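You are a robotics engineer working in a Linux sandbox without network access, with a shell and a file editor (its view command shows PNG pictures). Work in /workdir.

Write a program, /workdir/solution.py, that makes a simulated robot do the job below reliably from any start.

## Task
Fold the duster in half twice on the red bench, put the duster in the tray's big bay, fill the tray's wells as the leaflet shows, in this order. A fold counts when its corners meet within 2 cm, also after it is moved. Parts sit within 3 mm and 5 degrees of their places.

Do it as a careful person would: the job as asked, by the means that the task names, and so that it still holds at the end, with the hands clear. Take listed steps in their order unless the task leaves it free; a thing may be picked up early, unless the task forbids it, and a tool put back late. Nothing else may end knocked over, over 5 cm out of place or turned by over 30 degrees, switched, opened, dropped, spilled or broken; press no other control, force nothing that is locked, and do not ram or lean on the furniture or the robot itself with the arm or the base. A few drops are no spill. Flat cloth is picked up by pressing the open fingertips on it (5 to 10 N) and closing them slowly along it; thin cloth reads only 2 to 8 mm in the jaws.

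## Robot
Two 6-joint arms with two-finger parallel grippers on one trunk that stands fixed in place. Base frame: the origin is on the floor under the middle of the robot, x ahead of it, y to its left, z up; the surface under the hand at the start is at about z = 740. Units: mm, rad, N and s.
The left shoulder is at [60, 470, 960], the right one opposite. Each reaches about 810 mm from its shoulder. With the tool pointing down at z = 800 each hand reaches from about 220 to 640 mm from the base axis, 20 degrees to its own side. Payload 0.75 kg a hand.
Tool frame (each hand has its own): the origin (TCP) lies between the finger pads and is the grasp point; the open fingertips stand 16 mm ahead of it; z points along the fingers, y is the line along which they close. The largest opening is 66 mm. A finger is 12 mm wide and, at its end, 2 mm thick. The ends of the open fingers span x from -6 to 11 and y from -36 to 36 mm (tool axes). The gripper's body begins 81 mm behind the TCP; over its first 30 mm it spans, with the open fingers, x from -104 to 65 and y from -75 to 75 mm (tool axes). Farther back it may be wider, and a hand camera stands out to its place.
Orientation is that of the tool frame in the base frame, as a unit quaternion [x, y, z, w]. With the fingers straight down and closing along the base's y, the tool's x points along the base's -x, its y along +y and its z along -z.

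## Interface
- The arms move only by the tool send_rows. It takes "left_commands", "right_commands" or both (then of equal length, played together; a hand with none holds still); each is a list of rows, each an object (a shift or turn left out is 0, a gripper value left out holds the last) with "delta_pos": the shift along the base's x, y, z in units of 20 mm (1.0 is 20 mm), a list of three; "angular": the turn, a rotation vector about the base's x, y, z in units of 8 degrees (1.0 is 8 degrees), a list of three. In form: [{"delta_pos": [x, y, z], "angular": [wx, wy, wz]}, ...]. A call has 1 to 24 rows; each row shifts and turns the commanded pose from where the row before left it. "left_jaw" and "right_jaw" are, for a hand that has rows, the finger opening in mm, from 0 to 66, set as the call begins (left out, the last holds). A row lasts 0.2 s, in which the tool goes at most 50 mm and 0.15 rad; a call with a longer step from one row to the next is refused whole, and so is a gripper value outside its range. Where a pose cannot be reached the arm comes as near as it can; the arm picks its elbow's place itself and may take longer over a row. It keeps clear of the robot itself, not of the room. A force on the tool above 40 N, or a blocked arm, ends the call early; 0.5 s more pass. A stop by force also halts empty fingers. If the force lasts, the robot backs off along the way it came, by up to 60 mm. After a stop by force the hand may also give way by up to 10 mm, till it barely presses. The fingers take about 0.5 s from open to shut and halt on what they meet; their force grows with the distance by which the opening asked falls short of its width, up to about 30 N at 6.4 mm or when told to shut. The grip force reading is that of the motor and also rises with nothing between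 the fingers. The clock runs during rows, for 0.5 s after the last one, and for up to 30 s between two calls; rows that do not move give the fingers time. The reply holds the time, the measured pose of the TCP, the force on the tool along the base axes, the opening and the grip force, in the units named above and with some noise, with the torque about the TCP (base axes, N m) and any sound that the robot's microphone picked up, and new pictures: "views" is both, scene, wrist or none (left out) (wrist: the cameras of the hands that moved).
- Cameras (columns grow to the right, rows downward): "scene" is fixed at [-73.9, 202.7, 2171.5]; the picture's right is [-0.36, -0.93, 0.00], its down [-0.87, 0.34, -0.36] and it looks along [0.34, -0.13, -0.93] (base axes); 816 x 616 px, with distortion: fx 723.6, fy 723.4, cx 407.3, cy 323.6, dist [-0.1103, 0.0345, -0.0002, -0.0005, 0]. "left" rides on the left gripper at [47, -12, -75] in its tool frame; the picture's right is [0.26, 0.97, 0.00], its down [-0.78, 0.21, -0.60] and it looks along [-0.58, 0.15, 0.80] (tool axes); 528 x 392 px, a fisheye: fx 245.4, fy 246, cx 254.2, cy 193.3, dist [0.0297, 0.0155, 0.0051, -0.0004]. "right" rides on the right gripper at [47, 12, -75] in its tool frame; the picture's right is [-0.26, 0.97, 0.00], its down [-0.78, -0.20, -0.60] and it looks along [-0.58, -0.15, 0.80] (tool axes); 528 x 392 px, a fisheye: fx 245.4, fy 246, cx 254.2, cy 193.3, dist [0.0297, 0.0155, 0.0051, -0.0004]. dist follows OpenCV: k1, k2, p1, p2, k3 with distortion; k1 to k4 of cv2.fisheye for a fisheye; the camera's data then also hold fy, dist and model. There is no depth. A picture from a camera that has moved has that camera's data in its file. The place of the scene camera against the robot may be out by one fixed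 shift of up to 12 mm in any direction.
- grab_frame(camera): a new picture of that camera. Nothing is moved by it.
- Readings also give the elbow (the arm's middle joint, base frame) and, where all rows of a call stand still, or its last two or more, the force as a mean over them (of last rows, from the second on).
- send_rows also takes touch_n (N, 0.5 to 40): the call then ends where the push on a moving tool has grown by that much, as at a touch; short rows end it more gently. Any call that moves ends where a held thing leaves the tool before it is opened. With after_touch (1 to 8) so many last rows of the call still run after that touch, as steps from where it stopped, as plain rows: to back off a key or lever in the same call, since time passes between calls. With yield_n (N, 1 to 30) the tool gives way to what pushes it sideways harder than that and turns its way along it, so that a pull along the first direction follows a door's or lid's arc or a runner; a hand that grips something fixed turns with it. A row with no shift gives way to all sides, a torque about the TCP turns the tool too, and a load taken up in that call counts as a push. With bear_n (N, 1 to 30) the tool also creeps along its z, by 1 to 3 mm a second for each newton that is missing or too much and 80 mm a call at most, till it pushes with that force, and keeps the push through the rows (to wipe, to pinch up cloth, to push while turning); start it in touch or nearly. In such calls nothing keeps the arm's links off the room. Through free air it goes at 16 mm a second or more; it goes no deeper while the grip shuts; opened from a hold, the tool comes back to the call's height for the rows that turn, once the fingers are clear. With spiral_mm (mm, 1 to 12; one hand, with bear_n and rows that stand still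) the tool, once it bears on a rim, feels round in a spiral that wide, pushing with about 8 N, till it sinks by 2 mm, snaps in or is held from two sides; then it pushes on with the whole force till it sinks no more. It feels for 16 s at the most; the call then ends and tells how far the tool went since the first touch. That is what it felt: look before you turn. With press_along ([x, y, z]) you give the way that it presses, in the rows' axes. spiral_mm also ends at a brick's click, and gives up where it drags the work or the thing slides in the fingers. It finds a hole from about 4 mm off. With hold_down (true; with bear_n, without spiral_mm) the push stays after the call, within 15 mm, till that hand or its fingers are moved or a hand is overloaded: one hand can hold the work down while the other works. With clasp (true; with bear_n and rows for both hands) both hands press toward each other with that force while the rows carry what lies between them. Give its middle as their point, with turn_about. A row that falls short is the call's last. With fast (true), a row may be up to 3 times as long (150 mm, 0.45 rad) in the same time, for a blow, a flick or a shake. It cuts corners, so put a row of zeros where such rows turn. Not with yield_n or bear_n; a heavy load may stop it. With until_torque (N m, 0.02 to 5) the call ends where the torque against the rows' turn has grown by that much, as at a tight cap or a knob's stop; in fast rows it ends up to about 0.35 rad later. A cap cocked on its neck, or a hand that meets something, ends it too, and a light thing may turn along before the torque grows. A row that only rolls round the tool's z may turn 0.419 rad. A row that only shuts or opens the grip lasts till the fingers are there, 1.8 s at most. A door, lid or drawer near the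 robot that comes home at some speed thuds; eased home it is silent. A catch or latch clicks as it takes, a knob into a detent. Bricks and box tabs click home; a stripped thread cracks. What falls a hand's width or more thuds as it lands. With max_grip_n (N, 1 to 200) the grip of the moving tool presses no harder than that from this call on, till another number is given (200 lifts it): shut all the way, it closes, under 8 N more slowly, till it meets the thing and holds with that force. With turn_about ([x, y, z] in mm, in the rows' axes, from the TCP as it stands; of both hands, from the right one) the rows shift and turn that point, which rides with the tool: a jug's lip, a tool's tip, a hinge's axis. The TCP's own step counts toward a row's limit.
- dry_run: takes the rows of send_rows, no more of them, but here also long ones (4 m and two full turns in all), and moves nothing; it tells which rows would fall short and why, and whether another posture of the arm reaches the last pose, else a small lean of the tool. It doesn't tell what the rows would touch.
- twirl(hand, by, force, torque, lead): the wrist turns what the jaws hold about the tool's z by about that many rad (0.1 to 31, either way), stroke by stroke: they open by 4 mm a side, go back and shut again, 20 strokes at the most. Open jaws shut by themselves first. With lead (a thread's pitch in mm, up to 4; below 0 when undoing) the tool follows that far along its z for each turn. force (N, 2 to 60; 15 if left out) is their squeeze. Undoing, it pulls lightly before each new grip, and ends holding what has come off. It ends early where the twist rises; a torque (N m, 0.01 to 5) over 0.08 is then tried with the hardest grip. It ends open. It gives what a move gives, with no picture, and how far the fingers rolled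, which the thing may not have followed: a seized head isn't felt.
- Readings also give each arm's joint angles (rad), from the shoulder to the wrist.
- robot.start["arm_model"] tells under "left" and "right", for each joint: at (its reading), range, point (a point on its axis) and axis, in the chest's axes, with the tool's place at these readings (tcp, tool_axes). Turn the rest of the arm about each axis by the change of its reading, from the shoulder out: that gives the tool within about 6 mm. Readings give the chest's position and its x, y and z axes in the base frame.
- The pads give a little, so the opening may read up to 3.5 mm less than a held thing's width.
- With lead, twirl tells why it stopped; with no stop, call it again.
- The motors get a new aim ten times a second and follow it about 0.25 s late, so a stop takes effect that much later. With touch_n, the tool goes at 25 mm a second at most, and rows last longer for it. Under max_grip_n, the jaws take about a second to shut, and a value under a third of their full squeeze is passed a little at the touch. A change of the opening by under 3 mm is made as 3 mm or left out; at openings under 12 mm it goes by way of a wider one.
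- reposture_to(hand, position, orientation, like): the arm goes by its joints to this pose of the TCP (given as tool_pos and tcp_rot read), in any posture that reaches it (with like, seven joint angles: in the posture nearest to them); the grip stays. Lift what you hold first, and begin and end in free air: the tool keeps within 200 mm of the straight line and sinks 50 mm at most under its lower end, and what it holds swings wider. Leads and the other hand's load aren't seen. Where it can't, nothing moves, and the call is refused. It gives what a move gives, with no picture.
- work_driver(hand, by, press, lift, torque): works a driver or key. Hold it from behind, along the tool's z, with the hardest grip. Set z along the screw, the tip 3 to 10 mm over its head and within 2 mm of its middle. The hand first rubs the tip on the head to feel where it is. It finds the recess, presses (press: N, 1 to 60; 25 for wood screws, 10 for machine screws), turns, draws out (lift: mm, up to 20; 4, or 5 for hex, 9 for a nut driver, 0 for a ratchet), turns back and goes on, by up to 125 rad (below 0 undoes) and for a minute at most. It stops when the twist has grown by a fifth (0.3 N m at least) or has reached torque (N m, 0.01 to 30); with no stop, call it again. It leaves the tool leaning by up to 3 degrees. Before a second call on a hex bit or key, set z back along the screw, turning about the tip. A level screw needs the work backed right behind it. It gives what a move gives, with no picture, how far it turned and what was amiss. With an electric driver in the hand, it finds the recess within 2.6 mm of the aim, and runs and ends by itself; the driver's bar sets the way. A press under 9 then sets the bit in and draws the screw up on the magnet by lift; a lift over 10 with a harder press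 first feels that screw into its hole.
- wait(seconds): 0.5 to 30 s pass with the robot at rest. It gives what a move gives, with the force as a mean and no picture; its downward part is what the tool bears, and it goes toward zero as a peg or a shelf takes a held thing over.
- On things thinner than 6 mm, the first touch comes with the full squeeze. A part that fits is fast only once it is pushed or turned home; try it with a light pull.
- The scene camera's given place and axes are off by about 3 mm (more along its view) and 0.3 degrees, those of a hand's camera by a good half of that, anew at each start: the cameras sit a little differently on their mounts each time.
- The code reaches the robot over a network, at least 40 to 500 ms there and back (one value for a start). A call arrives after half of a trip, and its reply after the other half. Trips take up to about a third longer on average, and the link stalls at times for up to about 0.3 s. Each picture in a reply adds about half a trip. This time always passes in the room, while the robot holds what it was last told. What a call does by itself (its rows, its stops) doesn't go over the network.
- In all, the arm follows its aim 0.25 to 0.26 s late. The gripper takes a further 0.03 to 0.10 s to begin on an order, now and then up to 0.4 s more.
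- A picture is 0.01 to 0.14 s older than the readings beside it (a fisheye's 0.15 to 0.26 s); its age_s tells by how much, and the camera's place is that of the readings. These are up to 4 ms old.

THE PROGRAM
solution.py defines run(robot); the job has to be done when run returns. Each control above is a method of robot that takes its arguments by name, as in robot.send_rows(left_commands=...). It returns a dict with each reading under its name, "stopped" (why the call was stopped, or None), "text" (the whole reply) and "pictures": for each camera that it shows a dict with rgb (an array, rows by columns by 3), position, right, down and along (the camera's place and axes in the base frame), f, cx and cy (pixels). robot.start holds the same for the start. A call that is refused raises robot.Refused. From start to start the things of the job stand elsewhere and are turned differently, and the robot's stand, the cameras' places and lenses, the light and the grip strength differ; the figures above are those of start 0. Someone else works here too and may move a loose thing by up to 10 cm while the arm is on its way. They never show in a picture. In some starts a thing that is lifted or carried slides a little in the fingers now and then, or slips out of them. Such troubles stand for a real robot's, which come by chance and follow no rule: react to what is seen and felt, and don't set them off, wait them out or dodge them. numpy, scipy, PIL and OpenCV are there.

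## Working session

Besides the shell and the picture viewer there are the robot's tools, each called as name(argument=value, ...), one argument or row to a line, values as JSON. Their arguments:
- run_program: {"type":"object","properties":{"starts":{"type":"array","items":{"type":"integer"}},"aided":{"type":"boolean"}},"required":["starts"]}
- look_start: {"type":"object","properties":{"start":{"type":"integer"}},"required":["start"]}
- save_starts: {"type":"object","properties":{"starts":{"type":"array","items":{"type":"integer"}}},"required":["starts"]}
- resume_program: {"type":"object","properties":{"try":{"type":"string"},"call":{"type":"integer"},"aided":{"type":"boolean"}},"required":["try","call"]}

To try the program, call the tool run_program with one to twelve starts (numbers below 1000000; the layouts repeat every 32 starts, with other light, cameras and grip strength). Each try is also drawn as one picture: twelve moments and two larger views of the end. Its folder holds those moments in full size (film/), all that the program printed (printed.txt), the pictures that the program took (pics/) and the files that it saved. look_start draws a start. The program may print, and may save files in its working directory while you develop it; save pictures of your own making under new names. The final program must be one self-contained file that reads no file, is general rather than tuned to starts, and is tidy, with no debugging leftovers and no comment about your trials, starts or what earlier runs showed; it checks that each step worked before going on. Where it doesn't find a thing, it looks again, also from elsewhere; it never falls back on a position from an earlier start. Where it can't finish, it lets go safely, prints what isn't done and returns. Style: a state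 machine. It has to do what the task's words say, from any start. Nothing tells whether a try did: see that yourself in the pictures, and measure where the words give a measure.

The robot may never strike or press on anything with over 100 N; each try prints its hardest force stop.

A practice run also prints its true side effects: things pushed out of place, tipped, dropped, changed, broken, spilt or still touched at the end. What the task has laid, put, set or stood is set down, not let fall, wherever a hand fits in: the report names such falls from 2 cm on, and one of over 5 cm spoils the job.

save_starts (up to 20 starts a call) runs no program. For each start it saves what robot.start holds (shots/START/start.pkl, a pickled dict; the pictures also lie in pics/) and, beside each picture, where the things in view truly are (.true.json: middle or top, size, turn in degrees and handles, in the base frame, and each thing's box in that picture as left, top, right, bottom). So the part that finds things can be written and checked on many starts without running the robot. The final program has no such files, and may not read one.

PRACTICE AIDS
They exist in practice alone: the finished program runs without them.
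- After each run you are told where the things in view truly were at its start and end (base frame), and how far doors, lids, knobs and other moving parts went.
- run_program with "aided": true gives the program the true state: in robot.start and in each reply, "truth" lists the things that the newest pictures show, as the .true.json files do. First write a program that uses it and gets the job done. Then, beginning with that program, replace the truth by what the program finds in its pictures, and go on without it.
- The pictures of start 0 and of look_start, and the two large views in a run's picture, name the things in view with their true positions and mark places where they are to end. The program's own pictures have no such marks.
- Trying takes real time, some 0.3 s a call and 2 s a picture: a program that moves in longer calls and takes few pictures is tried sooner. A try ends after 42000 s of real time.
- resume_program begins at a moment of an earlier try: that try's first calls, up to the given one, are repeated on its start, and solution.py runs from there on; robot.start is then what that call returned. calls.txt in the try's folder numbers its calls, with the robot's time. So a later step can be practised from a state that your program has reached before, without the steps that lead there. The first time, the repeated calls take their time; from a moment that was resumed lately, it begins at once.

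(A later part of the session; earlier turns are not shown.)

```bash
cd /workdir/dev && cat src/50_shapes.py src/55_parts.py
```

```text
# ---------------------------------------------------------------- the parts' looks

class Shape:
    """A part as it stands on the origin: round (one size) or square (two sizes), made of
    bands (top, share of the full size at the top, colour)."""

    def __init__(self, size, *bands):
        self.size, self.height, self.colour = size, bands[-1][0], bands[0][2]
        self.round = len(size) == 1
        self.period = 0 if self.round else np.pi / 2 if size[0] == size[1] else np.pi
        if self.round:
            rim = circle_edges(0, 0, *size, 0, 16)
            ring = circle_edges(0, 0, *size, 0, 48)[:, 0]
        else:
            rim = rectangle_edges(0, 0, *size, 0, 4, 2)
            ring = rectangle_edges(0, 0, *size, 0, 1, 0)[:, 0]
        self.radius = norm(ring).max()
        skin, self.pieces, bottom, below = [], [[ring]], 0, 1
        for top, share, colour in bands:
            count = max(1, round((top - bottom) / 8))
            for part in (np.arange(count) + 0.5) / count:
                skin += [(p * (below + (share - below) * part) + UP * (bottom + (top - bottom) * part),
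                          unit(normal + UP * (below - share) * 1.5), colour) for p, _, normal in rim]
            if below < 1:
                self.pieces.append([ring * below + UP * bottom])
            self.pieces[-1].append(ring * share + UP * top)
            bottom, below = top, share
        for p in np.r_[rim[::2, 0] * 0.85, rim[1::4, 0] * 0.45]:
            skin += [(p, -UP, self.colour), (p * below + UP * bottom, UP, bands[-1][2])]
        self.points, self.normals, self.colours = (np.array(column) for column in zip(*skin))
        self.pieces = [np.concatenate(piece) for piece in self.pieces]


def bottle(colour):
    return Shape((36,), (19, 1, colour), (45, 1, "label"), (62, 1, colour), (75, 0.58, colour),
                 (90, 0.58, "black"))


def stick(colour):
    return Shape((18, 18), (23, 1, colour), (33, 1, "band"), (56, 1, colour))


SHAPES = {
    "soap bottle": bottle("blue"),
    "oil bottle": bottle("orange"),
    "beeswax tin": Shape((48,), (36, 1, "green")),
    "cork rubber": Shape((30, 46), (50, 1, "cork")),
    "cream filler stick": stick("cream"),
    "red filler stick": stick("red"),
    "black filler stick": stick("black"),
}

# Ranges of the log red-to-green ratio, the log green-to-blue ratio and the log brightness.
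COLOURS = {
    "blue": ((-2, -0.12), (-2, -0.18), (3.4, 9)),
    "orange": ((0.26, 0.7), (0.5, 3), (3.4, 9)),
    "green": ((-2, -0.09), (0.01, 0.6), (2.6, 9)),
    "cork": ((0.195, 0.33), (0.19, 0.44), (3.7, 9)),
    "cream": ((0.0, 0.09), (0.1, 0.28), (4.2, 9)),
    "red": ((0.55, 2), (0.0, 0.3), (3.6, 9)),
    "black": ((-0.08, 0.15), (-0.16, 0.07), (0, 4.4)),
    "label": ((-0.04, 0.1), (-0.04, 0.14), (4.2, 9)),
    "band": ((-0.1, 0.12), (-0.08, 0.09), (3.9, 5.1)),
}


def colour_map(view, colour):
    """How well each pixel fits a colour, from 0 to 1."""
    if "tones" not in view.maps:
        level = np.log(cv2.GaussianBlur(balanced(view), (0, 0), 0.7) + 6)
        view.maps["tones"] = level[..., 0] - level[..., 1], level[..., 1] - level[..., 2], level.max(2)
    if colour not in view.maps:
        beyond = [np.maximum(low - tone, tone - high) / soft for tone, (low, high), soft
                  in zip(view.maps["tones"], COLOURS[colour], (0.035, 0.04, 0.2))]
        view.maps[colour] = cv2.GaussianBlur(np.clip(1 - np.max(beyond, 0), 0, 1), (0, 0), 0.8)
    return view.maps[colour]


class Part:
    """A part in a pose: the middle of its foot, and its axes."""

    def __init__(self, name, foot, axes):
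        self.name, self.shape, self.foot, self.axes = name, SHAPES[name], np.array(foot, float), axes
        self.middle = self.foot + axes[:, 2] * self.shape.height / 2
        self.lean = np.arccos(np.clip(axes[2, 2], -1, 1))

    def within(self, pose):
        return Part(self.name, (self.foot - pose[0]) @ pose[1], pose[1].T @ self.axes)

    def carried(self, pose):
        return Part(self.name, pose[0] + pose[1] @ self.foot, pose[1] @ self.axes)

    def nudged(self, change, frame=np.eye(3)):
        """Shifted and turned about its middle, along and about the frame's axes."""
        spin = turn(frame @ change[3:] * DEG)
        return Part(self.name, self.middle + frame @ change[:3] + spin @ (self.foot - self.middle),
                    spin @ self.axes)

    def skin(self):
        return self.foot + self.shape.points @ self.axes.T

    def block(self):
        top = self.skin()[:, 2].max()
        if self.lean < 10 * DEG:
            return Block((*self.middle[:2], heading(self.axes[:, 0])), self.shape.size, top)
        place = (*self.middle[:2], heading(self.axes[:, 2]))
        return Block(place, tuple(np.ptp(to_local(place, self.skin()), axis=0)[:2]), top)

    def outline(self, view):
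        """Samples of its outline as the view would show it: point, direction, outward normal."""
        sight = unit(self.middle - view.position)
        across = np.linalg.svd(sight[None])[2][1:]
        edges, hulls = [], []
        for piece in self.shape.pieces[::-1]:
            points = self.foot + piece @ self.axes.T

            def flat(p):
                return np.float32((p - view.position) @ across.T * 1e3
                                  / ((p - view.position) @ sight)[:, None])

            hull = points[cv2.convexHull(flat(points), returnPoints=False)[:, 0]]
            sides = np.roll(hull, -1, 0) - hull
            run = np.r_[0, np.cumsum(norm(sides))]
            marks = np.arange(1, run[-1], 2.0)
            side = np.searchsorted(run, marks) - 1
            ways = unit(sides[side])
            spots = hull[side] + ways * (marks - run[side])[:, None]
            normals = unit(np.cross(ways, spots - view.position))
            normals *= np.sign((normals * (spots - points.mean(0))).sum(1))[:, None]
            shown = [all(cv2.pointPolygonTest(front, tuple(map(float, spot)), False) < 0
                         for front in hulls) for spot in flat(spots)]
            edges.append(np.stack([spots, ways, normals], 1)[shown])
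            hulls.append(flat(hull))
        return np.concatenate(edges)


def likeness(shape, middles, axes, views):
    """For each pose, how much of the part's skin the views show in its own colours, less how
    much of its main colour they show just outside its outline."""
    turned = np.swapaxes(axes, 1, 2)
    points = middles[:, None] + (shape.points - UP * shape.height / 2) @ turned
    normals = shape.normals @ turned
    sums = np.zeros((4, len(middles)))
    for view in views:
        sight = view.position - points
        facing = (unit(sight) * normals).sum(-1)
        pixels = view.project(points)
        weight = sample(view.clear, pixels, cv2.INTER_NEAREST) * view.focal[0] / norm(sight)
        fit = np.zeros(facing.shape)
        for colour in set(shape.colours):
            fit[:, shape.colours == colour] = sample(colour_map(view, colour),
                                                     pixels[:, shape.colours == colour])
        spill = view.sample(colour_map(view, shape.colour),
                            points + unit(normals - unit(sight) * facing[..., None])
                            * (shape.radius + 6))
        inner, outer = weight * np.maximum(facing - 0.1, 0), weight * (abs(facing) < 0.6)
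        sums += [(inner * fit).sum(1), inner.sum(1), (outer * spill).sum(1), outer.sum(1)]
    return sums[0] / (sums[1] + 3) - sums[2] / (sums[3] + 3)


def colour_spots(shape, views, z):
    """Places at height z where patches of the part's colour and about its size show."""
    spots = []
    for view in views:
        mask = cv2.morphologyEx(((colour_map(view, shape.colour) > 0.5) * view.clear).astype(np.uint8),
                                cv2.MORPH_OPEN, disc(1))
        _, _, stats, centres = cv2.connectedComponentsWithStats(mask)
        places = view.hit(centres, z)
        share = (stats[:, cv2.CC_STAT_AREA] * (norm(places - view.position) / view.focal[0]) ** 2
                 / (2 * shape.radius * shape.height))
        spots += list(places[1:][(share[1:] > 0.07) & (share[1:] < 2)])
    return np.reshape(spots, (-1, 3))


def stances(shape, toppled):
    """The ways it can rest: its axes before any turn, and the height of its middle."""
    if not toppled:
        return [(np.eye(3), shape.height / 2)]
    sides = dict(zip(shape.size, (0, np.pi / 2)))
    return [(rot_y(np.pi / 2) @ rot_z(roll), side / 2) for side, roll in sides.items()]


def search(name, views, spot, floor, toppled):
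    """The likeliest pose near a spot, and its likeness."""
    shape, best = SHAPES[name], (-1, None)
    views = sorted((view for view in views if view.sees(spot + BALL * 15).mean() > 0.3),
                   key=lambda view: norm(view.position - spot) / view.focal[0])[:6]
    period = 2 * np.pi if toppled else shape.period
    for lying, height in stances(shape, toppled):
        place, yaws = at_height(spot, 0), np.arange(0, period + 1e-3, 0.4)
        for step in (12, 8, 4, 2, 1):
            tries = place + box_corners(*[np.linspace(-1, 1, 5 if step > 8 else 3) * step
                                          * (2 if step > 8 else 1)] * 2, yaws)
            axes = np.array([rot_z(yaw) @ lying for yaw in tries[:, 2]])
            middles = tries * [1, 1, 0] + UP * (floor + height)
            scores = likeness(shape, middles, axes, views)
            i = np.argmax(scores)
            place, yaws = tries[i], np.unique(np.array([-1, 0, 1]) * step / 32 * (period > 0))
        if scores[i] > best[0]:
            best = scores[i], Part(name, middles[i] - axes[i][:, 2] * shape.height / 2, axes[i])
    return best


def edge_colours(view):
    if "edges" not in view.maps:
        view.maps["edges"] = np.sqrt(cv2.GaussianBlur(balanced(view), (0, 0), 0.7) + 20) * 20
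    return view.maps["edges"]


def trace(part, views, spread, frame=np.eye(3), reaches=(5, 3, 2)):
    """Fit the part's outline to the edges in the views, moving it by about spread at most."""
    change, spread = np.zeros(6), np.maximum(spread, 0.01)

    def residuals(view, reach):
        now = part.nudged(change, frame)
        edges = now.outline(view)
        found, pixels, normals = snap(view, edge_colours(view), edges, reach, 8)
        own = (edges[found, 0] - now.foot) @ now.axes

        def misses(values):
            moved = part.nudged(values, frame)
            return ((view.project(moved.foot + own @ moved.axes.T) - pixels) * normals).sum(1)
        return np.r_[:6], misses

    for reach in reaches:
        change = improve([residuals(view, reach) for view in views], change, np.zeros(6), spread,
                         max(0.6, reach / 4), steps=3)
    return part.nudged(change, frame)


def support(part, views):
    """The share of the part's outline that lies on edges in the views."""
    on, seen = 0, 1
    for view in views:
        edges = part.outline(view)
        found, pixels, _ = snap(view, edge_colours(view), edges, 3, 8)
        on += np.exp(-0.5 * (norm(view.project(edges[found, 0]) - pixels) / 0.8) ** 2).sum()
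        seen += view.sees(edges[:, 0]).sum()
    return on / seen


def find_part(name, views, site, near=None):
    """The part as the views show it, upright or fallen over, or None."""
    shape = SHAPES[name]
    spots = colour_spots(shape, views, BENCH_Z + shape.height * 0.5)
    spots = spots[outside_by(to_local(site.bench, spots), 0, 0, *BENCH_SIZE) < 0]
    starts = [] if near is None else [near]
    if len(spots):
        spots = spots[np.argsort(-likeness(shape, spots, np.tile(np.eye(3), (len(spots), 1, 1)), views))]
    while len(spots) and len(starts) < 6:
        starts.append(spots[0])
        spots = spots[norm(spots - spots[0]) > 25]
    score, part = 0.4, None
    for toppled, spot in itertools.product((False, True), starts):
        if score < 0.68:
            other = search(name, views, spot, site.floor(spot), toppled)
            if other[0] - 0.06 * toppled > score:
                score, part = other[0] - 0.06 * toppled, other[1]
    if part is None:
        dbg("find", name, 0.0, "nothing")
        return None
    views = sorted((view for view in views if view.sees(part.skin()).mean() > 0.5),
                   key=lambda view: norm(view.position - part.middle) / view.focal[0])[:3]
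    swings = (0,) if shape.round or part.lean > 0.1 else (-30, -15, 0, 15, 30, 45)
    part = max((trace(part.nudged(np.r_[0, 0, 0, 0, 0, swing]), views, (4, 4, 0, 0, 0, 12),
                      reaches=(9, 5, 3, 2)) for swing in swings), key=lambda fit: support(fit, views))
    dbg("find", name, score, support(part, views), part.foot, round(part.lean / DEG), round(heading(part.axes[:, 1]) / DEG))
    return part
# ---------------------------------------------------------------- handling the parts

GRIP_HEIGHTS = {"soap bottle": 55, "oil bottle": 55, "beeswax tin": 35, "cork rubber": 43}
STICK_GRIP_HEIGHT = 48
PART_GRIP_N = 40
WELL_DEPTH = TRAY_PLATE_Z - TRAY_FLOOR_Z


def grip_point(part):
    if part.lean > 45 * DEG:
        return at_height(part.middle + part.axes[:, 2] * 6,
                         max(part.middle[2] + 4, part.skin()[:, 2].min() + 18))
    return part.foot + part.axes[:, 2] * GRIP_HEIGHTS.get(part.name, STICK_GRIP_HEIGHT)


def width_along(part, direction):
    return np.ptp(np.concatenate(part.shape.pieces) @ (direction @ part.axes))


def hand_for(held, part):
    """The pose of a hand that gives a part, held so in it, this pose."""
    axes = part.axes @ held.axes.T
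    return part.foot - axes @ held.foot, axes


def plan_grasp(arm, site, part, to_seat):
    """A pose to take the part in, with the jaws' opening; to_seat asks for the upright grasp
    that the wells leave room for."""
    shape, point = part.shape, grip_point(part)
    bearing, lying = arm.bearing(point), abs(part.lean - np.pi / 2) < 45 * DEG
    facing = heading(-part.axes[:, 2] if lying else part.axes[:, 0])
    if lying:
        yaws = facing + np.array([0, np.pi])
    elif shape.round:
        yaws = np.arange(-180, 180, 10) * DEG
    else:
        yaws = facing + np.arange(0, 2 * np.pi - 0.1, shape.period if to_seat else np.pi / 2)

    def cost(yaw, pitch):
        if lying:
            return abs(pitch * np.cos(yaw - facing) - 45 * DEG)
        if to_seat:
            return abs(pitch) * 9 + abs(wrap(yaw)) if 0 <= pitch < 11 * DEG else np.inf
        return abs(pitch - 10 * DEG) + 0.2 * abs(wrap(yaw - bearing))

    for play, margin in ((26, 9), (16, 6), (12, 2)):
        gap = min(OPEN, max(shape.size) + play)
        pose = best_pose(arm, point, cost, gap, site.blocks(but=part.name), margin=margin, yaws=yaws,
                         also=lambda pose: arm.slack(*shifted(pose, UP * 25)) > -0.02)
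        if pose:
            return pose, gap
    return None


def backed(pose, part, extra):
    """The pose from which the fingers slide over the part to grasp it."""
    depth = part.skin()[:, 2].max() - pose[0][2] + TIP
    way = unit(UP - pose[1][:, 2])
    return shifted(pose, way * (depth + extra) / way[2])


def sight_part(rig, site, name, views):
    part = find_part(name, views, site, near=site.parts[name].middle)
    if part is None:
        raise Trouble(f"the {name} is not where it was")
    site.parts[name] = part
    return part


def feel_held(rig, arm, held, spread=(2, 1.5, 1.5, 1.5, 4, 3)):
    """Look how a part sits in the jaws."""
    view = rig.look(arm)
    if arm.gap < min(held.shape.size) - 7:
        raise Trouble(f"the {held.name} is not in the {arm.name} hand")
    return trace(held.carried(view.tool), [view], spread, view.tool[1], (9, 6, 4, 2)).within(view.tool), view


def take_part(rig, site, arm, name, to_seat):
    """Close in on a part, looking anew after each move, and grasp it. Gives its pose in the hand."""
    part = site.parts[name]
    for extra in (60, 14, 14, 14):
        plan = plan_grasp(arm, site, part, to_seat)
        if plan is None:
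            raise Trouble(f"the {arm.name} hand has no way to grasp the {name}")
        hover = backed(plan[0], part, extra)
        if norm((hover[0] - arm.p)[:2]) > 30 or norm(turn_of(hover[1] @ arm.axes.T)) > 20 * DEG:
            travel(rig, {arm: hover}, jaws={arm: OPEN})
        rig.settle({arm: hover}, within=2.5, tries=2)
        before, part = part, sight_part(rig, site, name, [rig.look(arm)])
        plan = plan_grasp(arm, site, part, to_seat)
        if (plan and extra < 60 and norm(part.middle - before.middle) < 8
                and norm(turn_of(plan[0][1] @ arm.axes.T)) < 20 * DEG):
            break
    else:
        raise Trouble(f"the {name} does not keep still")
    pose, gap = plan
    rig.move({arm: [backed(pose, part, 6)]}, jaws={arm: gap})
    rig.move({arm: [pose]}, speed=70)
    rig.settle({arm: pose}, within=1.5, tries=2)
    rig.grip({arm: 0}, rows=5, max_grip_n=PART_GRIP_N)
    dbg("grasp", name, arm.name, arm.gap, width_along(part, pose[1][:, 1]), arm.p - pose[0], yaw_of(pose[1]) / DEG, norm(tilt_of(pose[1])) / DEG)
    if not -6 < arm.gap - width_along(part, pose[1][:, 1]) < 3:
        raise Trouble(f"the jaws did not shut squarely on the {name}")
    held = part.within((arm.p, arm.axes))
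    return feel_held(rig, arm, held.nudged(np.r_[0, -held.middle[1], 0, 0, 0, 0]), (2, 1, 0.5, 1, 2, 3))[0]


def low_route(arm, site, held, start, end, via):
    """Poses from start to end by way of a point, each as low as what stands there allows,
    and a cost that grows with their height; None if there is no such way."""
    blocks = site.blocks(but=held.name)
    yaws = [arm.spell(*pose)[3] for pose in (start, end)]
    tilts = [tilt_of(pose[1]) @ rot_z(yaw) for pose, yaw in zip((start, end), yaws)]
    corners = np.array([start[0], via, end[0]])
    run = np.r_[0, np.cumsum(norm(np.diff(corners, axis=0)) + 1e-3)]
    count = 2 + int(max(run[-1] / 22, abs(yaws[1] - yaws[0]) / 0.12, norm(tilts[1] - tilts[0]) / 0.12))
    poses, lifts = [], []
    for share in np.linspace(0, 1, count):
        axes = (rot_z(np.interp(share, (0, 1), yaws))
                @ turn(tilts[0] + (tilts[1] - tilts[0]) * share) @ DOWN)
        p = np.array([np.interp(share * run[-1], run, values) for values in corners.T])
        skin = held.carried((p, axes)).skin()
        drop = UP * (BENCH_Z - skin[:, 2].min())
        lift = next((lift for lift in (14, 28, 42, 56, 76, 110)
                     if min(block.distance(skin + drop + UP * lift).min() for block in blocks) > 9
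                     and room((p + drop + UP * lift, axes), arm.gap, blocks) > 7), None)
        if (lift is None or arm.slack(p + drop + UP * lift, axes) < -0.04
                or 0 < share < 1 and outside_by(to_local(site.bench, p), 0, 0, *BENCH_SIZE) > -30):
            return None
        poses.append((p + drop, axes))
        lifts.append(lift)
    lifts = ndimage.maximum_filter1d(lifts, 3)
    return ((lifts + 20.0) ** 2).sum(), [shifted(pose, UP * lift) for pose, lift in zip(poses, lifts)]


def carry(rig, site, arm, held, goal):
    """Carry a part to just over the hand's goal, round other things rather than high over them."""
    start = arm.aim
    aside = np.cross(UP, unit(goal[0] - start[0]))
    vias = [start[0] + (goal[0] - start[0]) * share + aside * by for share, by
            in [(0.5, 0)] + list(itertools.product((0.1, 0.5, 0.95), (-140, -70, 70, 140)))]
    routes = list(filter(None, (low_route(arm, site, held, start, goal, via) for via in vias)))
    route = (min(routes, key=lambda route: route[0])[1] if routes else
             [shifted(start, UP * 25), aloft(arm, start, TRAVEL_Z + 10), aloft(arm, goal, TRAVEL_Z + 10)])
    dbg("carry", len(routes), [int(held.carried(pose).foot[2] - BENCH_Z) for pose in route])
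    if not rig.move({arm: route}, speed=130) and arm.gap < min(held.shape.size) - 7:
        raise Trouble(f"the {held.name} slipped out of the {arm.name} hand")
    if rig.halt:
        raise Trouble(f"the {held.name} could not be carried: {rig.halt}")


def let_go(rig, arm, part, play):
    rig.grip({arm: min(OPEN, arm.gap + play)}, rows=3)
    arm.resync()
    rig.move({arm: [backed(arm.aim, part, 20)]}, speed=70)


def stand_part(rig, site, arm, held, spots):
    """Stand a held part on the first of the spots that has room, as upright as the grasp allows."""
    blocks = site.blocks(but=held.name)
    now = held.carried(arm.aim)
    righting = turn(unit(np.cross(now.axes[:, 2], UP)) * now.lean) @ now.axes
    for spot in spots:
        if min(block.distance(spot) for block in blocks) < 62:
            continue
        own_yaw = yaw_of(righting @ held.axes.T)
        for swing in sorted(np.arange(-160, 161, 20) * DEG, key=abs):
            part = Part(held.name, spot, rot_z(arm.bearing(spot) + swing - own_yaw) @ righting)
            pose = hand_for(held, part)
            if room(pose, arm.gap + 20, blocks) > 10 and arm.slack(*pose) > 0.05:
                return set_down(rig, site, arm, held, part)
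    raise Trouble(f"there is no room to stand the {held.name}")


def set_down(rig, site, arm, held, part):
    carry(rig, site, arm, held, hand_for(held, part))
    held, _ = feel_held(rig, arm, held)
    pose = hand_for(held, part)
    dbg("set down", held.foot, turn_of(held.axes) / DEG, part.foot)
    rig.settle({arm: shifted(pose, UP * 9)}, within=2, tries=2)
    rig.move({arm: [shifted(pose, -UP * 3)]}, speed=30, free=False)
    dbg("   down", arm.p - pose[0], arm.force)
    site.parts[part.name] = part
    let_go(rig, arm, part, 20)
    sight_part(rig, site, part.name, [rig.look(arm)])


def seated(site, name, like=None):
    """The part in its well, turned the one of the fitting ways that is nearest to like."""
    shape, yaw = SHAPES[name], site.tray[2]
    if like is not None:
        now = heading(like.axes[:, 0])
        yaw = now if shape.round else now + wrap(yaw - now, shape.period)
    return Part(name, site.on_tray(*WELLS[name][:2], TRAY_FLOOR_Z), rot_z(yaw))


def tray_in_view(site, view, hidden=(), reaches=(10, 6, 4, 2)):
    """The tray's place as a close view shows it, and how much higher it seems there."""
    view = copy.copy(view)
    view.clear = view.clear.copy()
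    for part in hidden:
        if view.sees(part.skin()).any():
            outline = view.project(part.outline(view)[:, 0]).astype(np.int32)
            cv2.fillConvexPoly(view.clear, cv2.convexHull(outline), 0)
    view.clear = cv2.erode(view.clear, disc(3))
    model = np.r_[TRAY_INNER_EDGES, rectangle_edges(0, 0, *TRAY_SIZE, TRAY_RIM_Z, 40, 5, outward=-1)]
    light = np.sqrt(edge_images(view)[2]) * 12
    mean = np.r_[site.tray, 0]
    place, misses = mean, None
    for reach in reaches:
        edges = model @ rot_z(place[2]).T
        edges[:, 0] += place[[0, 1, 3]]
        found, pixels, normals = snap(view, light, edges, reach, 6)

        def misses(values, own=model[found, 0], pixels=pixels, normals=normals):
            return ((view.project(to_world(values, own) + UP * values[3]) - pixels) * normals).sum(1)
        place = improve([(np.r_[:4], misses)], place, mean, np.array([4, 4, 0.03, 2]),
                        max(0.6, reach / 4), steps=3)
    dbg("   tray", place * [1, 1, 57.3, 1], len(misses(place)), (abs(misses(place)) < 1).sum())
    if (abs(misses(place)) < 1).sum() < 20:
        raise Trouble("the tray is not where it was")
    return place[:3], place[3]


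def line_up(rig, site, arm, held):
    """Bring the part down to just over its well, comparing the two in the hand's pictures.

    Each step goes downward, since the joints' friction spoils a step that turns back.
    Gives the part's pose in the hand, and the hand's pose with the part home.
    """
    others = [part for name, part in site.parts.items() if name != held.name]
    for height in (9, 6, 3.5, 1.5, None):
        held, view = feel_held(rig, arm, held)
        part = held.carried(view.tool)
        site.tray, rise = tray_in_view(site, view, others + [part])
        goal = seated(site, held.name, like=part)
        pose = shifted(hand_for(held, goal), UP * rise)
        off = part.foot - at_height(goal.foot, TRAY_PLATE_Z + rise)
        dbg("   off", off, turn_of(part.axes @ goal.axes.T) / DEG, "held", held.foot, held.axes[:, 2] / DEG, rise)
        if height is None or (norm(off[:2]) < 1.2 and off[2] < 5
                              and norm(turn_of(part.axes @ goal.axes.T)) < 2 * DEG):
            return held, pose
        rig.move({arm: [shifted(pose, UP * (WELL_DEPTH + height))]}, speed=50, rest=2)


def seat_part(rig, site, arm, held):
    """Carry a held part to its well, lower it in and let it go."""
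    name = held.name
    goal = seated(site, name, like=held.carried((arm.p, attitude(site.tray[2]))))
    carry(rig, site, arm, held, hand_for(held, goal))
    for _ in range(10):
        held, pose = line_up(rig, site, arm, held)
        rig.move({arm: [shifted(pose, UP * (WELL_DEPTH - 7))]}, speed=25, free=False)
        dbg("   in", arm.p - pose[0], arm.force)
        if arm.p[2] - pose[0][2] > WELL_DEPTH - 3.5:
            rig.send({arm: np.zeros((3, 6))}, bear_n=5, spiral_mm=4)
            arm.resync()
            dbg("   felt", arm.p - pose[0], arm.force)
        if arm.p[2] - pose[0][2] < WELL_DEPTH - 3.5:
            rig.move({arm: [(at_height(arm.aim[0], pose[0][2] - 1), pose[1])]}, speed=25, free=False)
            dbg("   home", arm.p - pose[0], arm.force)
            if arm.p[2] - pose[0][2] < 6:
                site.parts[name] = seated(site, name)
                return let_go(rig, arm, site.parts[name], 11)
        rig.move({arm: [shifted(pose, UP * (WELL_DEPTH + 16))]}, speed=50, rest=2)
    raise Trouble(f"the {name} does not go into its well")
```

```bash
cd /workdir/dev && for f in devtail.py common.py exp22.py lane.py exp9.py exp6.py mkcal.py lg.py v1.py v3.py v4.py lib.py; do echo "#### $f"; cat $f; done
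```

```text
#### devtail.py


# ---- development only
import pickle as _pk, traceback as _tb, time as _time, base64 as _b64, zlib as _zl
_LOG=[];_TXT=open('log.txt','w');_STATE=[]
def dbg(*a):
    with np.printoptions(precision=1,suppress=True,linewidth=200):
        _TXT.write('[%d] '%(len(_LOG)-1)+' '.join(('%.2f'%x if isinstance(x,(float,np.floating)) else str(x)) for x in a)+'\n');_TXT.flush()
def _pack(r):
    r=dict(r);r.pop('text',None)
    r['pictures']={k:{**p,'rgb':cv2.imencode('.png',np.ascontiguousarray(p['rgb']))[1]} for k,p in r.get('pictures',{}).items()}
    return r
class _Rec:
    n=0
    def __init__(s,robot):
        _Rec.me=s;s._r=robot;s.start=robot.start
        for c in ('left','right','scene'):
            if c not in s.start['pictures']: s.start['pictures'][c]=robot.grab_frame(camera=c)['pictures'][c];_Rec.n+=1
        s.Refused=robot.Refused;_LOG.append(('start',{},_pack(robot.start)));s.truth={};s._t(robot.start)
    def _t(s,r):
        t=r.get('truth') or []
        for x in (t['things'] if isinstance(t,dict) else t): s.truth[x['name']]=x
    def __getattr__(s,n):
        def f(**k):
            r=getattr(s._r,n)(**k);_LOG.append((n,k,_pack(r)));s._t(r);s.last=r;_Rec.n+=1
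            for l in r['text'].split('\n'):
                if l and not l.startswith(('t:','left_','right_','chest','picture','truth','taken')) and 'joints allow' not in l and 'stops so far' not in l: dbg('   >>',l[:250])
            return r
        return f
def _wrap(main):
    def run(robot):
        try: main(_Rec(robot))
        except Exception: dbg(_tb.format_exc());print(_tb.format_exc()[-100:])
        _pk.dump((_LOG,_STATE),open('log.pkl','wb'))
    return run
def keep(*a):
    if a[0] in('outline','truth'):
        d=_Rec.me.truth.get('duster');C=None
        if d:
            C=np.array(d['own_corners']);D=norm(C[:,None]-C)[np.triu_indices(4,1)]
            dbg('   TRUTH',a[1] if a[0]=='truth' else '',C.astype(int).tolist(),d.get('lies_open'),D[D<70].round(),{k:v for k,v in d.items() if k not in('name','centre','corners','top_z','own_corners','lies_open','box')} or '')
        if a[0]=='outline': a=('outline',a[1].points,[(k.point,k.angle) for k in a[1].corners()],C)
    _STATE.append((len(_LOG)-1,_Rec.n)+a)
def restore(rig,c):
    rig.scene_error=np.array(c[2])
    for a,e in zip(rig.arms,c[3:]): a.error=np.array(e);a.resync()
    return Site(np.array(c[0]),np.array(c[1]))
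#### common.py

def tr(robot,tag=''):
    d=robot.truth.get('duster')
    if not d: return
    dbg('TRUTH',tag,np.array(d['own_corners']).astype(int).tolist(),d.get('lies_open'),d['top_z'],{k:v for k,v in d.items() if k not in('name','centre','corners','top_z','own_corners','lies_open','box')})
    return np.array(d['own_corners'])
#### exp22.py

def desc(g): return [(a.gap,tip_of(a).round().tolist(),round(yaw_of(a.axes)/DEG),round(heading(a.axes[:,2])/DEG),round(norm(tilt_of(a.axes))/DEG)) for a in g.arms]
def pinch_edge(g,site,spots,gap,lift=20):
    "spots: arm -> (point, inward, inset, yaw, pitch)"
    P={a:pitched(at_height(p+w*i,741),y,t,TIP) for a,(p,w,i,y,t) in spots.items()}
    travel(g,{a:aloft(a,shifted(p,UP*45),0) for a,p in P.items()},jaws=dict.fromkeys(P,OPEN))
    for a,(p,w,*_) in spots.items():
        e=Outline([g.look(a)],site).crossing(p,w,25);dbg('   edge',a.name,None if e is None else e-p)
        if e is not None: P[a]=shifted(P[a],e-p)
    g.move({a:[shifted(p,UP*18)] for a,p in P.items()},jaws=dict.fromkeys(P,gap))
    press(g,P);dbg('   pressed',[(a.p-p[0],a.force.round()) for a,p in P.items()]);[g.look(a) for a in P]
    g.grip(dict.fromkeys(P,0),rows=6,max_grip_n=40)
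    g.move({a:[shifted(p,UP*lift)] for a,p in P.items()},speed=50);[g.look(a) for a in P];keep('truth',str(desc(g)))
def least(a,p,yaw,lo=0): return next(t*DEG for t in range(lo,50,3) if a.reaches(*pitched(at_height(p,741),yaw,t*DEG,TIP)))
def letgo(g):
    g.grip(dict.fromkeys(g.arms,20),rows=4);g.move({a:[aloft(a,shifted(a.aim,UP*25-a.aim[1][:,2]*35),0)] for a in g.arms},speed=80,rest=2);[g.look(a) for a in g.arms]
def fold1(g,site,o):
    L,R=g.arms;F=o.frame();mid={L:F[0]+unit(F[3]-F[0])*(155-EXPO/2),R:F[1]+unit(F[2]-F[1])*(155-EXPO/2)}
    u=unit(mid[L]-mid[R]);mid={a:o.crossing(mid[a],-u*a.side,30) for a in mid}
    pinch_edge(g,site,{a:(mid[a],-u*a.side,16,heading(-u*a.side),least(a,mid[a],heading(-u*a.side))) for a in mid},34)
    hold=Hold(g,site,norm(tip_of(L)-tip_of(R))-2,{a:-a.side*np.pi/2 for a in mid});f=site.front;y=40
    hold.lift(150,y);[g.look(a) for a in mid]
    hold.go(hold.at(f-22,y,740+175),rest=3)
    hold.go(hold.at(f-22,y,740+150),hold.at(f+5,y,740+110),hold.at(f+70,y,740+60),hold.at(440,y,740+30),hold.at(460,y,740+7),speed=70);[g.look(a) for a in mid];keep('truth','laid')
    letgo(g)
def fold2(g,site,o):
    L,R=g.arms;F=o.frame()
    M=(F[0]+F[1])/2;C=(F[2]+F[3])/2;v=unit(C-M);h0=heading(v);M=o.crossing(M,v,30);C=o.crossing(C,-v,30);dbg(M,C)
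    sl=(C,-v,18,h0,least(L,C-v*18,h0,-6))
    if SEQ:
        pinch_edge(g,site,{R:(M,v,6,h0,least(R,M+v*6,h0,4))},34,10)
        g.move({R:[pitched(tip_of(R),h0,30*DEG,TIP)]})
        pinch_edge(g,site,{L:sl},34,10)
    else: pinch_edge(g,site,{L:sl,R:(M,v,10,h0,27*DEG)},34)
    s={a:at_height(tip_of(a),740) for a in g.arms};yaws={a:h0 for a in g.arms}
    def go(y,h,speed=70):
        p=pair_poses({a:np.array([s[a][0],y,740+h]) for a in s},yaws,{a:a.aim for a in g.arms},site.fixtures(),[])
        g.move({a:[p[a]] for a in p},speed,rest=2);g.look(R);keep('truth',str(desc(g)[1]))
    y=M[1]
    for dy,h in ((0,60),(15,130),(50,170),(20,135),(-30,100),(-90,50),(-120,25),(-135,8)): go(y+dy,h)
    letgo(g)
def stow2(g,site,o):
    R=g.right
    C=max(o.corners(),key=lambda k:k.point[0]-k.point[1])
    pose=corner_poses(R,site,C,50,0)[0][1]
    P=pinch(g,site,{R:pose},{R:C},50)[R]
    way=along(site.tray[2]-np.pi/4);yaw=heading(-way)+P.twist
    end=site.on_tray(*BIG_BAY[:2],TRAY_FLOOR_Z)+way*100
    for back,h in((280,55),(200,62),(120,62),(50,45),(0,14)):
        g.move({R:[R.eased(end-way*back+UP*h,yaw,tip=TIP)]},speed=60);g.overview();keep('truth',R.gap)
    g.grip({R:24},rows=4);g.move({R:[aloft(R,shifted(R.aim,UP*60),0)]},speed=80)

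EXPO=10
def run(robot):
    global SEQ
    g,site=resume(robot);SEQ=robot.start['t']<280
    fold1(g,site,see_duster(g,site))
    o=see_duster(g,site);dbg('CALL',_Rec.n)
    fold2(g,site,o)
    o=see_duster(g,site);dbg('CALL',_Rec.n)
    stow2(g,site,o)
    see_duster(g,site,site.on_tray(63,0),755)
#### lane.py

def clear_lane(g,site,o):
    L=g.left
    def inway(p,m=0): return (p[0]<site.front+420+m and p[1]<site.lane+240+m) or norm((o.points-p)[:,:2]).min()<80+m
    for n in sorted(WELLS,key=lambda n:-site.parts[n].foot[1]):
        p=site.parts[n].foot
        if not inway(p): continue
        spots=Grid((site.front+60,760),(100,site.bench[1]+600),20).points(BENCH_Z).reshape(-1,3)
        spots=sorted([s for s in spots if not inway(s,25) and 280<norm((s-L.shoulder)[:2])<660],key=lambda s:norm(s-p))
        stand_part(g,site,L,take_part(g,site,L,n,False),spots)
#### exp9.py

def first(g,site,o):
    shakes=0
    for k in range(5):
        ok=False
        try:
            hold=take_side(g,site,o) if o.area>.6*DUSTER**2 else None
            if not hold: shakes+=1;hold=shake_out(g,site,o,shakes-1)
            ok=fold(hold,DUSTER,site.lane)
        except Trouble as e:
            dbg('TROUBLE',e);put_down_duster(g,site)
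        o=see_duster(g,site)
        if ok: dbg('STRIP');return o
def second(g,site,o):
    hold=take_end(g,site,o)
    ok=fold(hold,DUSTER/2,site.lane/2-40);o=see_duster(g,site);dbg('FOLD2',ok)
    if not ok: return
    C=tr(g.robot).mean(0)
    stow(g,site,min(o.corners(),key=lambda k:norm(k.point-C)))
    see_duster(g,site,site.on_tray(63,0),755)
def run(robot):
    g=Rig(robot);L,R=g.arms
    site,views=survey(g)
    for n in WELLS: site.parts[n]=find_part(n,views,site)
    o=see_duster(g,site,site.on_bench(-100,-20))
    clear_lane(g,site,o);travel(g,{L:L.rest})
    o=first(g,site,o)
    if o: second(g,site,o)
#### exp6.py

def run(robot):
    g=Rig(robot);L,R=g.arms
    site,views=survey(g)
    for n in WELLS: site.parts[n]=find_part(n,views,site)
    travel(g,{R:R.rest})
    spots=Grid((site.front+50,560),(-140,60),20).points(BENCH_Z).reshape(-1,3)
    spots=sorted([s for s in spots if R.slack(s+UP*55,attitude(0))>.08],key=lambda s:norm(s[:2]-[370,-20]))
    for n in WELLS:
        try:
            held=take_part(g,site,L,n,False)
            stand_part(g,site,L,held,spots)
            travel(g,{L:L.rest})
            held=take_part(g,site,R,n,True)
            seat_part(g,site,R,held)
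            g.look(R);t=robot.truth[n];dbg('RESULT',n,t['centre'],t['yaw'],t['tilt'],robot.truth['wooden kit tray']['centre'])
        except Trouble as e:
            dbg('TROUBLE',e);g.look(L);g.look(R);g.overview();dbg(robot.truth[n])
            if min(L.gap,R.gap)>8: break
            site.parts.pop(n);travel(g,{a:a.rest for a in g.arms})
    travel(g,{a:a.rest for a in g.arms})
#### mkcal.py
# mkcal.py run:start ... : calibrations keyed by the scene camera's place
import sys
from lib import *
out={}
for a in sys.argv[1:]:
    l=Log(*a.split(':'))
    c=[s for s in l.S if s[2]=='calib'][-1][3:]
    out[round(l.L[0][2]['pictures']['scene']['position'][0],1)]=[np.round(x,4).tolist() for x in c]
open('cal.py','w').write('\nCALIBS='+repr(out)+'''
def resume(robot):
    g=Rig(robot);x=robot.start['pictures']['scene']['position'][0];return g,restore(g,CALIBS[min(CALIBS,key=lambda k:abs(k-x))])
''')
#### lg.py
# lg.py run start [a] [b] [exclude-regex]
import sys,re,glob
r,s=sys.argv[1:3];a=int(sys.argv[3]) if len(sys.argv)>3 else 0;b=int(sys.argv[4]) if len(sys.argv)>4 else 10**9
ex=sys.argv[5] if len(sys.argv)>5 else 'ZZZZ'
for l in open(f'/workdir/runs/{int(r):03d}_start{s}/log.txt'):
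    m=re.match(r'\[(\d+)\] ',l)
    if m: i=int(m[1])
    if a<=i<=b and not re.search(r'\] (find|coarse|fine) |~~~|\^\^\^|'+ex,l) and (m or 'Error' in l or 'Trouble:' in l or 'line' in l): print(re.sub(r' +',' ',l.rstrip()).replace('array','').replace('np.float64','').replace(', ',',')[:260])
#### v1.py
# v1.py run start first last [cam] : picture sheet
import sys
from lib import *
l=Log(sys.argv[1],sys.argv[2]);a,b=int(sys.argv[3]),int(sys.argv[4])
cams=sys.argv[5].split(',') if len(sys.argv)>5 else ['left','right','scene']
ims=[]
for i in range(a,min(b+1,len(l.L))):
    for c in l.L[i][2]['pictures']:
        if c in cams:
            p=l.pic(i,c)
            im=Cam(p).top(180,680,-430,243,742,1.2) if c=='scene' else p['rgb'][::-1,::-1]
            ims.append((im,f'{i}{c[0]}'))
n=len(ims);cols=3 if n<=6 else 4 if n<=12 else 5 if n<=25 else 6
w=1560//cols;h=w*392//528
save('a.png',grid([label(fitto(i,w,h),t) for i,t in ims],cols))
#### v3.py
# v3.py run start:idx[,idx] ... : picture + outline for these views
import sys
from lib import *
import sol
ims=[]
for a in sys.argv[2:]:
    st,ii=a.split(':');o=Off(sys.argv[1],st);vs=[o.view(int(i)) for i in ii.split(',')]
    v=vs[0];im=v.rgb.copy()
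    c,b=sol.cloth_pixels(v,o.site);ov=im.copy();ov[(c>0)&(v.clear>0)]=(255,255,0);ov[(b>0)&(v.clear>0)]=(255,0,0)
    im=cv2.addWeighted(im,.75,ov,.25,0)
    try:
        O=sol.Outline(vs,o.site)
        cv2.polylines(im,[v.project(O.points).astype(np.int32)],1,(0,255,255))
        for k in O.corners(): cv2.circle(im,tuple(v.project(k.point).astype(int).tolist()),4,(0,255,0) if O.is_free(k) else (0,0,255),-1)
    except sol.Trouble as e: print(e)
    ims.append(label(fitto(im[::-1,::-1] if v.fisheye else im,528,392),a))
save('a.png',grid(ims,3))
#### v4.py
# v4.py run:start:idx[:x0,y0,w] ... : enlarged crops
import sys
from lib import *
ims=[];L={}
for a in sys.argv[1:]:
    p=a.split(':');k=(p[0],p[1])
    if k not in L: L[k]=Log(*k)
    x,y,w=map(int,p[3].split(',')) if len(p)>3 else (130,100,260)
    ims.append(label(fitto(L[k].pic(int(p[2]))['rgb'][::-1,::-1][y:y+w,x:x+w],390,390),a))
save('a.png',grid(ims,min(4,len(ims))))
#### lib.py
import pickle,json,numpy as np,cv2
def load(s):
    d=pickle.load(open(f'/workdir/shots/{s}/start.pkl','rb'))
    T={}
    for c in ['left','right','scene']:
        for t in json.load(open(f'/workdir/shots/{s}/pics/000_{c}.true.json'))['things']: T[t['name']]=t
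    return d,T
def loadpic(path):
    p=json.load(open(path[:-4]+'.json')); p['rgb']=cv2.imread(path)[:,:,::-1].copy(); return p
class Cam:
    def __init__(s,p):
        s.p=np.array(p['position'],float); R=np.array([p['right'],p['down'],p['along']],float).T
        u,_,v=np.linalg.svd(R); s.R=u@v
        s.f=np.array([p['f'],p.get('fy',p['f'])]); s.c=np.array([p['cx'],p['cy']]); s.d=np.array(p['dist'],float); s.fish=p['model']=='fisheye'; s.rgb=p['rgb']
        s.K=np.array([[s.f[0],0,s.c[0]],[0,s.f[1],s.c[1]],[0,0,1]])
    def proj(s,P):
        P=np.asarray(P,float); q=(P-s.p)@s.R
        if s.fish:
            r=np.hypot(q[...,0],q[...,1])+1e-9; t=np.arctan2(r,q[...,2]); t2=t*t
            td=t*(1+t2*(s.d[0]+t2*(s.d[1]+t2*(s.d[2]+t2*s.d[3]))))
            return q[...,:2]*(td/r)[...,None]*s.f+s.c
        x=q[...,0]/q[...,2]; y=q[...,1]/q[...,2]; r2=x*x+y*y; k1,k2,p1,p2,k3=s.d
        g=1+r2*(k1+r2*(k2+r2*k3))
        return np.stack([x*g+2*p1*x*y+p2*(r2+2*x*x),y*g+p1*(r2+2*y*y)+2*p2*x*y],-1)*s.f+s.c
    def rays(s,uv):
        uv=np.asarray(uv,float); sh=uv.shape[:-1]; a=uv.reshape(-1,1,2)
        n=(cv2.fisheye.undistortPoints(a,s.K,s.d) if s.fish else cv2.undistortPoints(a,s.K,s.d)).reshape(-1,2)
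        r=np.c_[n,np.ones(len(n))]; r/=np.linalg.norm(r,axis=1)[:,None]
        return (r@s.R.T).reshape(sh+(3,))
    def hit(s,uv,z):
        r=s.rays(uv); return s.p+r*((z-s.p[2])/r[...,2])[...,None]
    def plane(s,o,u,v,w,h,interp=cv2.INTER_CUBIC):
        P=np.asarray(o,float)+np.arange(w)[None,:,None]*np.asarray(u,float)+np.arange(h)[:,None,None]*np.asarray(v,float)
        m=s.proj(P).astype(np.float32)
        return cv2.remap(s.rgb,m[...,0],m[...,1],interp)
    def top(s,x0,x1,y0,y1,z,res=1.):
        return s.plane([x1,y1,z],[0,-res,0],[-res,0,0],int((y1-y0)/res),int((x1-x0)/res))
def save(n,rgb): cv2.imwrite('/workdir/tmp/'+n,np.ascontiguousarray(rgb[:,:,::-1]) if rgb.ndim==3 else rgb)
def grid(ims,n):
    ims=list(ims)
    while len(ims)%n: ims.append(np.zeros_like(ims[0]))
    return np.vstack([np.hstack(ims[i:i+n]) for i in range(0,len(ims),n)])
def label(im,t):
    im=np.ascontiguousarray(im); cv2.putText(im,str(t),(3,14),0,.5,(0,255,255),1); return im
import glob
np.set_printoptions(suppress=True,linewidth=180,precision=2)
def rundir(n,s=None):
    return sorted(glob.glob(f'/workdir/runs/{int(n):03d}_start{s if s is not None else "*"}')+glob.glob(f'/workdir/runs/{int(n):03d}_start{s}_*'))[0]
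class Log:
    def __init__(s,n,st=None):
        s.dir=rundir(n,st);s.L,s.S=pickle.load(open(s.dir+'/log.pkl','rb'))
    def reply(s,i):
        r=dict(s.L[i][2]);r['pictures']={k:{**p,'rgb':cv2.imdecode(p['rgb'],1)} for k,p in r['pictures'].items()};return r
    def pic(s,i,cam=None):
        P=s.reply(i)['pictures'];return P[cam] if cam else next(iter(P.values()))
    def idx(s,cam,a=0,b=10**9): return [i for i,l in enumerate(s.L) if cam in l[2]['pictures'] and a<=i<=b]
def fitto(im,w,h): return cv2.resize(im,(w,h),interpolation=cv2.INTER_AREA if w<im.shape[1] else cv2.INTER_CUBIC)
class Off:
    "offline rig with the calibration of a run"
    def __init__(s,n,st,cal=None):
        import sol,types
        s.l=l=Log(n,st);c=[x for x in (Log(cal,st) if cal else l).S if x[2]=='calib'][-1][3:]
        s.rig=g=sol.Rig(types.SimpleNamespace(start=l.reply(0)))
        g.scene_error=np.array(c[2])
        for a,e in zip(g.arms,c[3:]): a.error=np.array(e)
        s.site=sol.Site(np.array(c[0]),np.array(c[1]))
    def at(s,i):
        while 'left_tool_pos' not in s.l.L[i][2]: i-=1
        for a in s.rig.arms: a.read(s.l.L[i][2]);a.resync()
    def view(s,i):
        s.at(i);c,p=next(iter(s.l.reply(i)['pictures'].items()))
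        return s.rig.scene_view(p) if c=='scene' else getattr(s.rig,c).view(p)
```

```bash
cd /workdir/dev && ls ../runs | tail -15 && cat ../runs/036_start*/log.txt | cut -c1-260 && cat ../start0/pics/000_scene.true.json 2>/dev/null | head -80; ls ../shots | head -40
```

```text
022_start26
023_start26
024_start26
025_start26
026_start26
027_start26
028_start26
029_start26
030_start26
031_start26
032_start26
033_start1
034_start26
035_start26
036_start1
[5] see 0.93 [292.7 318.3] [(338, -126, 125), (616, -117, 85), (609, 180, 99), (318, 179, 89)]
[5]    frame [[316.0, 176.0], [340.0, -139.0], [617.0, -117.0], [606.0, 190.0]]
[5]    TRUTH  [[325, 173, 742], [597, 174, 771], [589, -126, 742], [349, -133, 757]] 0.89 [] 
[7]    edge left [ 0.1 -1.5  0. ]
[8]    edge right [-0.1  1.   0. ]
[10]    press [('l', 7, np.float64(-0.2), np.float64(739.6)), ('r', 11, np.float64(-0.0), np.float64(741.3))]
[11]    press [('l', 10, np.float64(0.2), np.float64(739.5))]
[11]    pressed [(array([ 0.8, -1.3, -1.5]), array([ 2., -1., 10.])), (array([-0.4,  0.2,  0.2]), array([-4., -4., 11.]))]
[17]    TRUTH [(1.9, [467.0, 167.0, 755.0], -86, 113, 0), (1.9, [485.0, -113.0, 751.0], 94, -132, 1)] [[344, 175, 741], [584, 171, 770], [571, -129, 742], [366, -131, 757]] 0.81 [] 
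[18]    go [(1.9, array([361., 180., 922.]), -90, -101, 3), (1.9, array([362., -99., 922.]), 90, 106, 5)]
[21]    go [(1.9, array([213., 179., 918.]), -90, -102, 3), (1.9, array([213., -98., 916.]), 91, 101, 5)]
[23]    go [(1.9, array([459., 178., 750.]), -89, -125, 3), (1.9, array([461., -98., 751.]), 91, 108, 5)]
[25]    TRUTH laid [[338, 194, 743], [312, 191, 741], [313, -123, 748], [343, -109, 759]] 0.51 [26. 35.] 
[34] see 0.56 [175. 318.] [(306, -116, 89), (472, -118, 88), (473, 194, 93), (303, 194, 100)]
[34]    frame [[304.0, 198.0], [301.0, -117.0], [476.0, -118.0], [475.0, 196.0]]
[34]    TRUTH  [[337, 194, 743], [312, 191, 741], [310, -121, 747], [340, -108, 758]] 0.53 [25. 34.] 
[34] CALL 36
[34] [304.7  40.2 742. ] [472.5  39.5 742. ]
[36]    edge right [ 3. -0.  0.]
[38]    press [('r', 11, np.float64(-0.2), np.float64(741.8))]
[38]    pressed [(array([-1.1, -2. ,  0.8]), array([-4., -8., 11.]))]
[42]    TRUTH [(66.0, [270.0, 489.0, 995.0], 0, 33, 0), (1.9, [313.0, 37.0, 742.0], 0, -10, 4)] [[328, 184, 743], [301, 176, 741], [295, -101, 746], [328, -93, 759]] 0.51 [28. 36.] 
[45]    edge left [ 4. -0.  0.]
[47]    press [('l', 14, np.float64(0.0), np.float64(739.6))]
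[47]    pressed [(array([-0.4,  1.3, -1.4]), array([ 5., -6., 14.]))]
[51]    TRUTH [(4.1, [456.0, 43.0, 744.0], 0, 174, 3), (1.9, [313.0, 38.0, 746.0], 0, 0, 30)] [[331, 181, 743], [303, 174, 741], [306, -105, 746], [339, -94, 759]] 0.48 [29. 37.] 
[53]    TRUTH (1.9, [312.0, 39.0, 796.0], -1, -2, 26) [[331, 163, 743], [303, 156, 741], [307, -86, 745], [338, -73, 759]] 0.41 [29. 36.] 
[55]    TRUTH (1.9, [315.0, 56.0, 872.0], -2, -2, 28) [[335, 94, 741], [310, 84, 741], [309, 6, 741], [338, 6, 757]] 0.16 [27. 33.] 
[57]    TRUTH (1.9, [313.0, 91.0, 918.0], -1, 8, 27) [[322, 97, 776], [306, 74, 778], [299, 64, 778], [329, 57, 787]] 0.08 [28. 40. 42. 12. 30. 32.] 
[59]    TRUTH (1.9, [313.0, 60.0, 866.0], -1, 6, 28) [[349, 76, 741], [325, 70, 741], [323, 55, 741], [353, 42, 751]] 0.08 [25. 33. 36. 15. 41. 34.] 
[61]    TRUTH (1.9, [313.0, 10.0, 841.0], -11, 31, 22) [[345, 86, 742], [321, 66, 741], [320, 53, 741], [346, 39, 741]] 0.15 [31. 41. 47. 13. 37. 30.] 
[63]    TRUTH (1.7, [313.0, -50.0, 791.0], 6, 45, 23) [[341, 75, 741], [316, 73, 741], [318, 63, 741], [350, 29, 741]] 0.23 [25. 26. 47. 10. 56. 47.] 
[65]    TRUTH (1.7, [314.0, -78.0, 768.0], 1, 26, 24) [[337, 59, 741], [311, 58, 741], [313, 48, 741], [351, 21, 741]] 0.26 [26. 26. 40. 10. 54. 47.] 
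[67]    TRUTH (1.7, [313.0, -95.0, 748.0], -10, 36, 24) [[339, 46, 741], [313, 44, 741], [315, 35, 741], [354, 9, 741]] 0.27 [26. 26. 40.  9. 54. 47.] 
[76] see 0.29 [161.4 177.4] [(299, -99, 96), (474, -102, 95), (477, 48, 96), (307, 47, 94)]
[76]    frame [[311.0, 53.0], [301.0, -106.0], [473.0, -105.0], [482.0, 50.0]]
[76]    TRUTH  [[339, 46, 741], [313, 45, 741], [315, 35, 741], [353, 9, 741]] 0.28 [26. 26. 40. 10. 54. 46.] 
[76] CALL 78
[79]    close look right [-1.4 -0.4  0. ] 94
[81]    press [('r', 12, np.float64(0.0), np.float64(741.8))]
[81]    pressed [('r', 135, 0, array([ 0.4, -0.4,  0.8]), array([ 2.,  2., 12.]), (array([21.9,  0.7]), 2))]
[84]    pinched [7.7] ['']
[84]    TRUTH pinched [[353, 38, 741], [327, 40, 741], [328, 30, 741], [364, 3, 741]] 0.25 [26. 26. 37. 10. 52. 45.] 
[86]    TRUTH 2.60 [[396, -23, 741], [375, -7, 741], [368, -14, 741], [389, -52, 740]] 0.23 [26. 29. 30. 10. 47. 43.] 
[88]    TRUTH 2.60 [[424, -86, 742], [402, -73, 741], [396, -80, 741], [422, -115, 740]] 0.23 [26. 29. 29.  9. 47. 44.] 
[90]    TRUTH 2.40 [[468, -141, 741], [445, -129, 741], [441, -137, 741], [465, -175, 749]] 0.24 [26. 27. 35.  9. 51. 46.] 
[92]    TRUTH 2.60 [[501, -198, 768], [478, -194, 777], [474, -198, 769], [493, -203, 749]] 0.24 [25. 27. 21. 10. 33. 28.] 
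[94]    TRUTH 2.60 [[509, -232, 754], [485, -226, 749], [481, -232, 749], [505, -242, 748]] 0.25 [25. 28. 12.  7. 26. 26.] 
[102] see 0.27 [169.7 173.2] [(457, -367, 103), (624, -406, 53), (639, -256, 93), (478, -219, 94)]
[102]    frame [[478.0, -217.0], [458.0, -379.0], [628.0, -388.0], [638.0, -252.0]]
[102]    TRUTH  [[508, -232, 755], [484, -226, 749], [480, -232, 749], [504, -242, 748]] 0.26 [25. 29. 13.  7. 26. 26.] 
0
1
10
11
12
13
14
15
16
17
18
19
2
20
21
22
23
24
25
26
27
28
29
3
30
31
4
5
6
7
8
9
```

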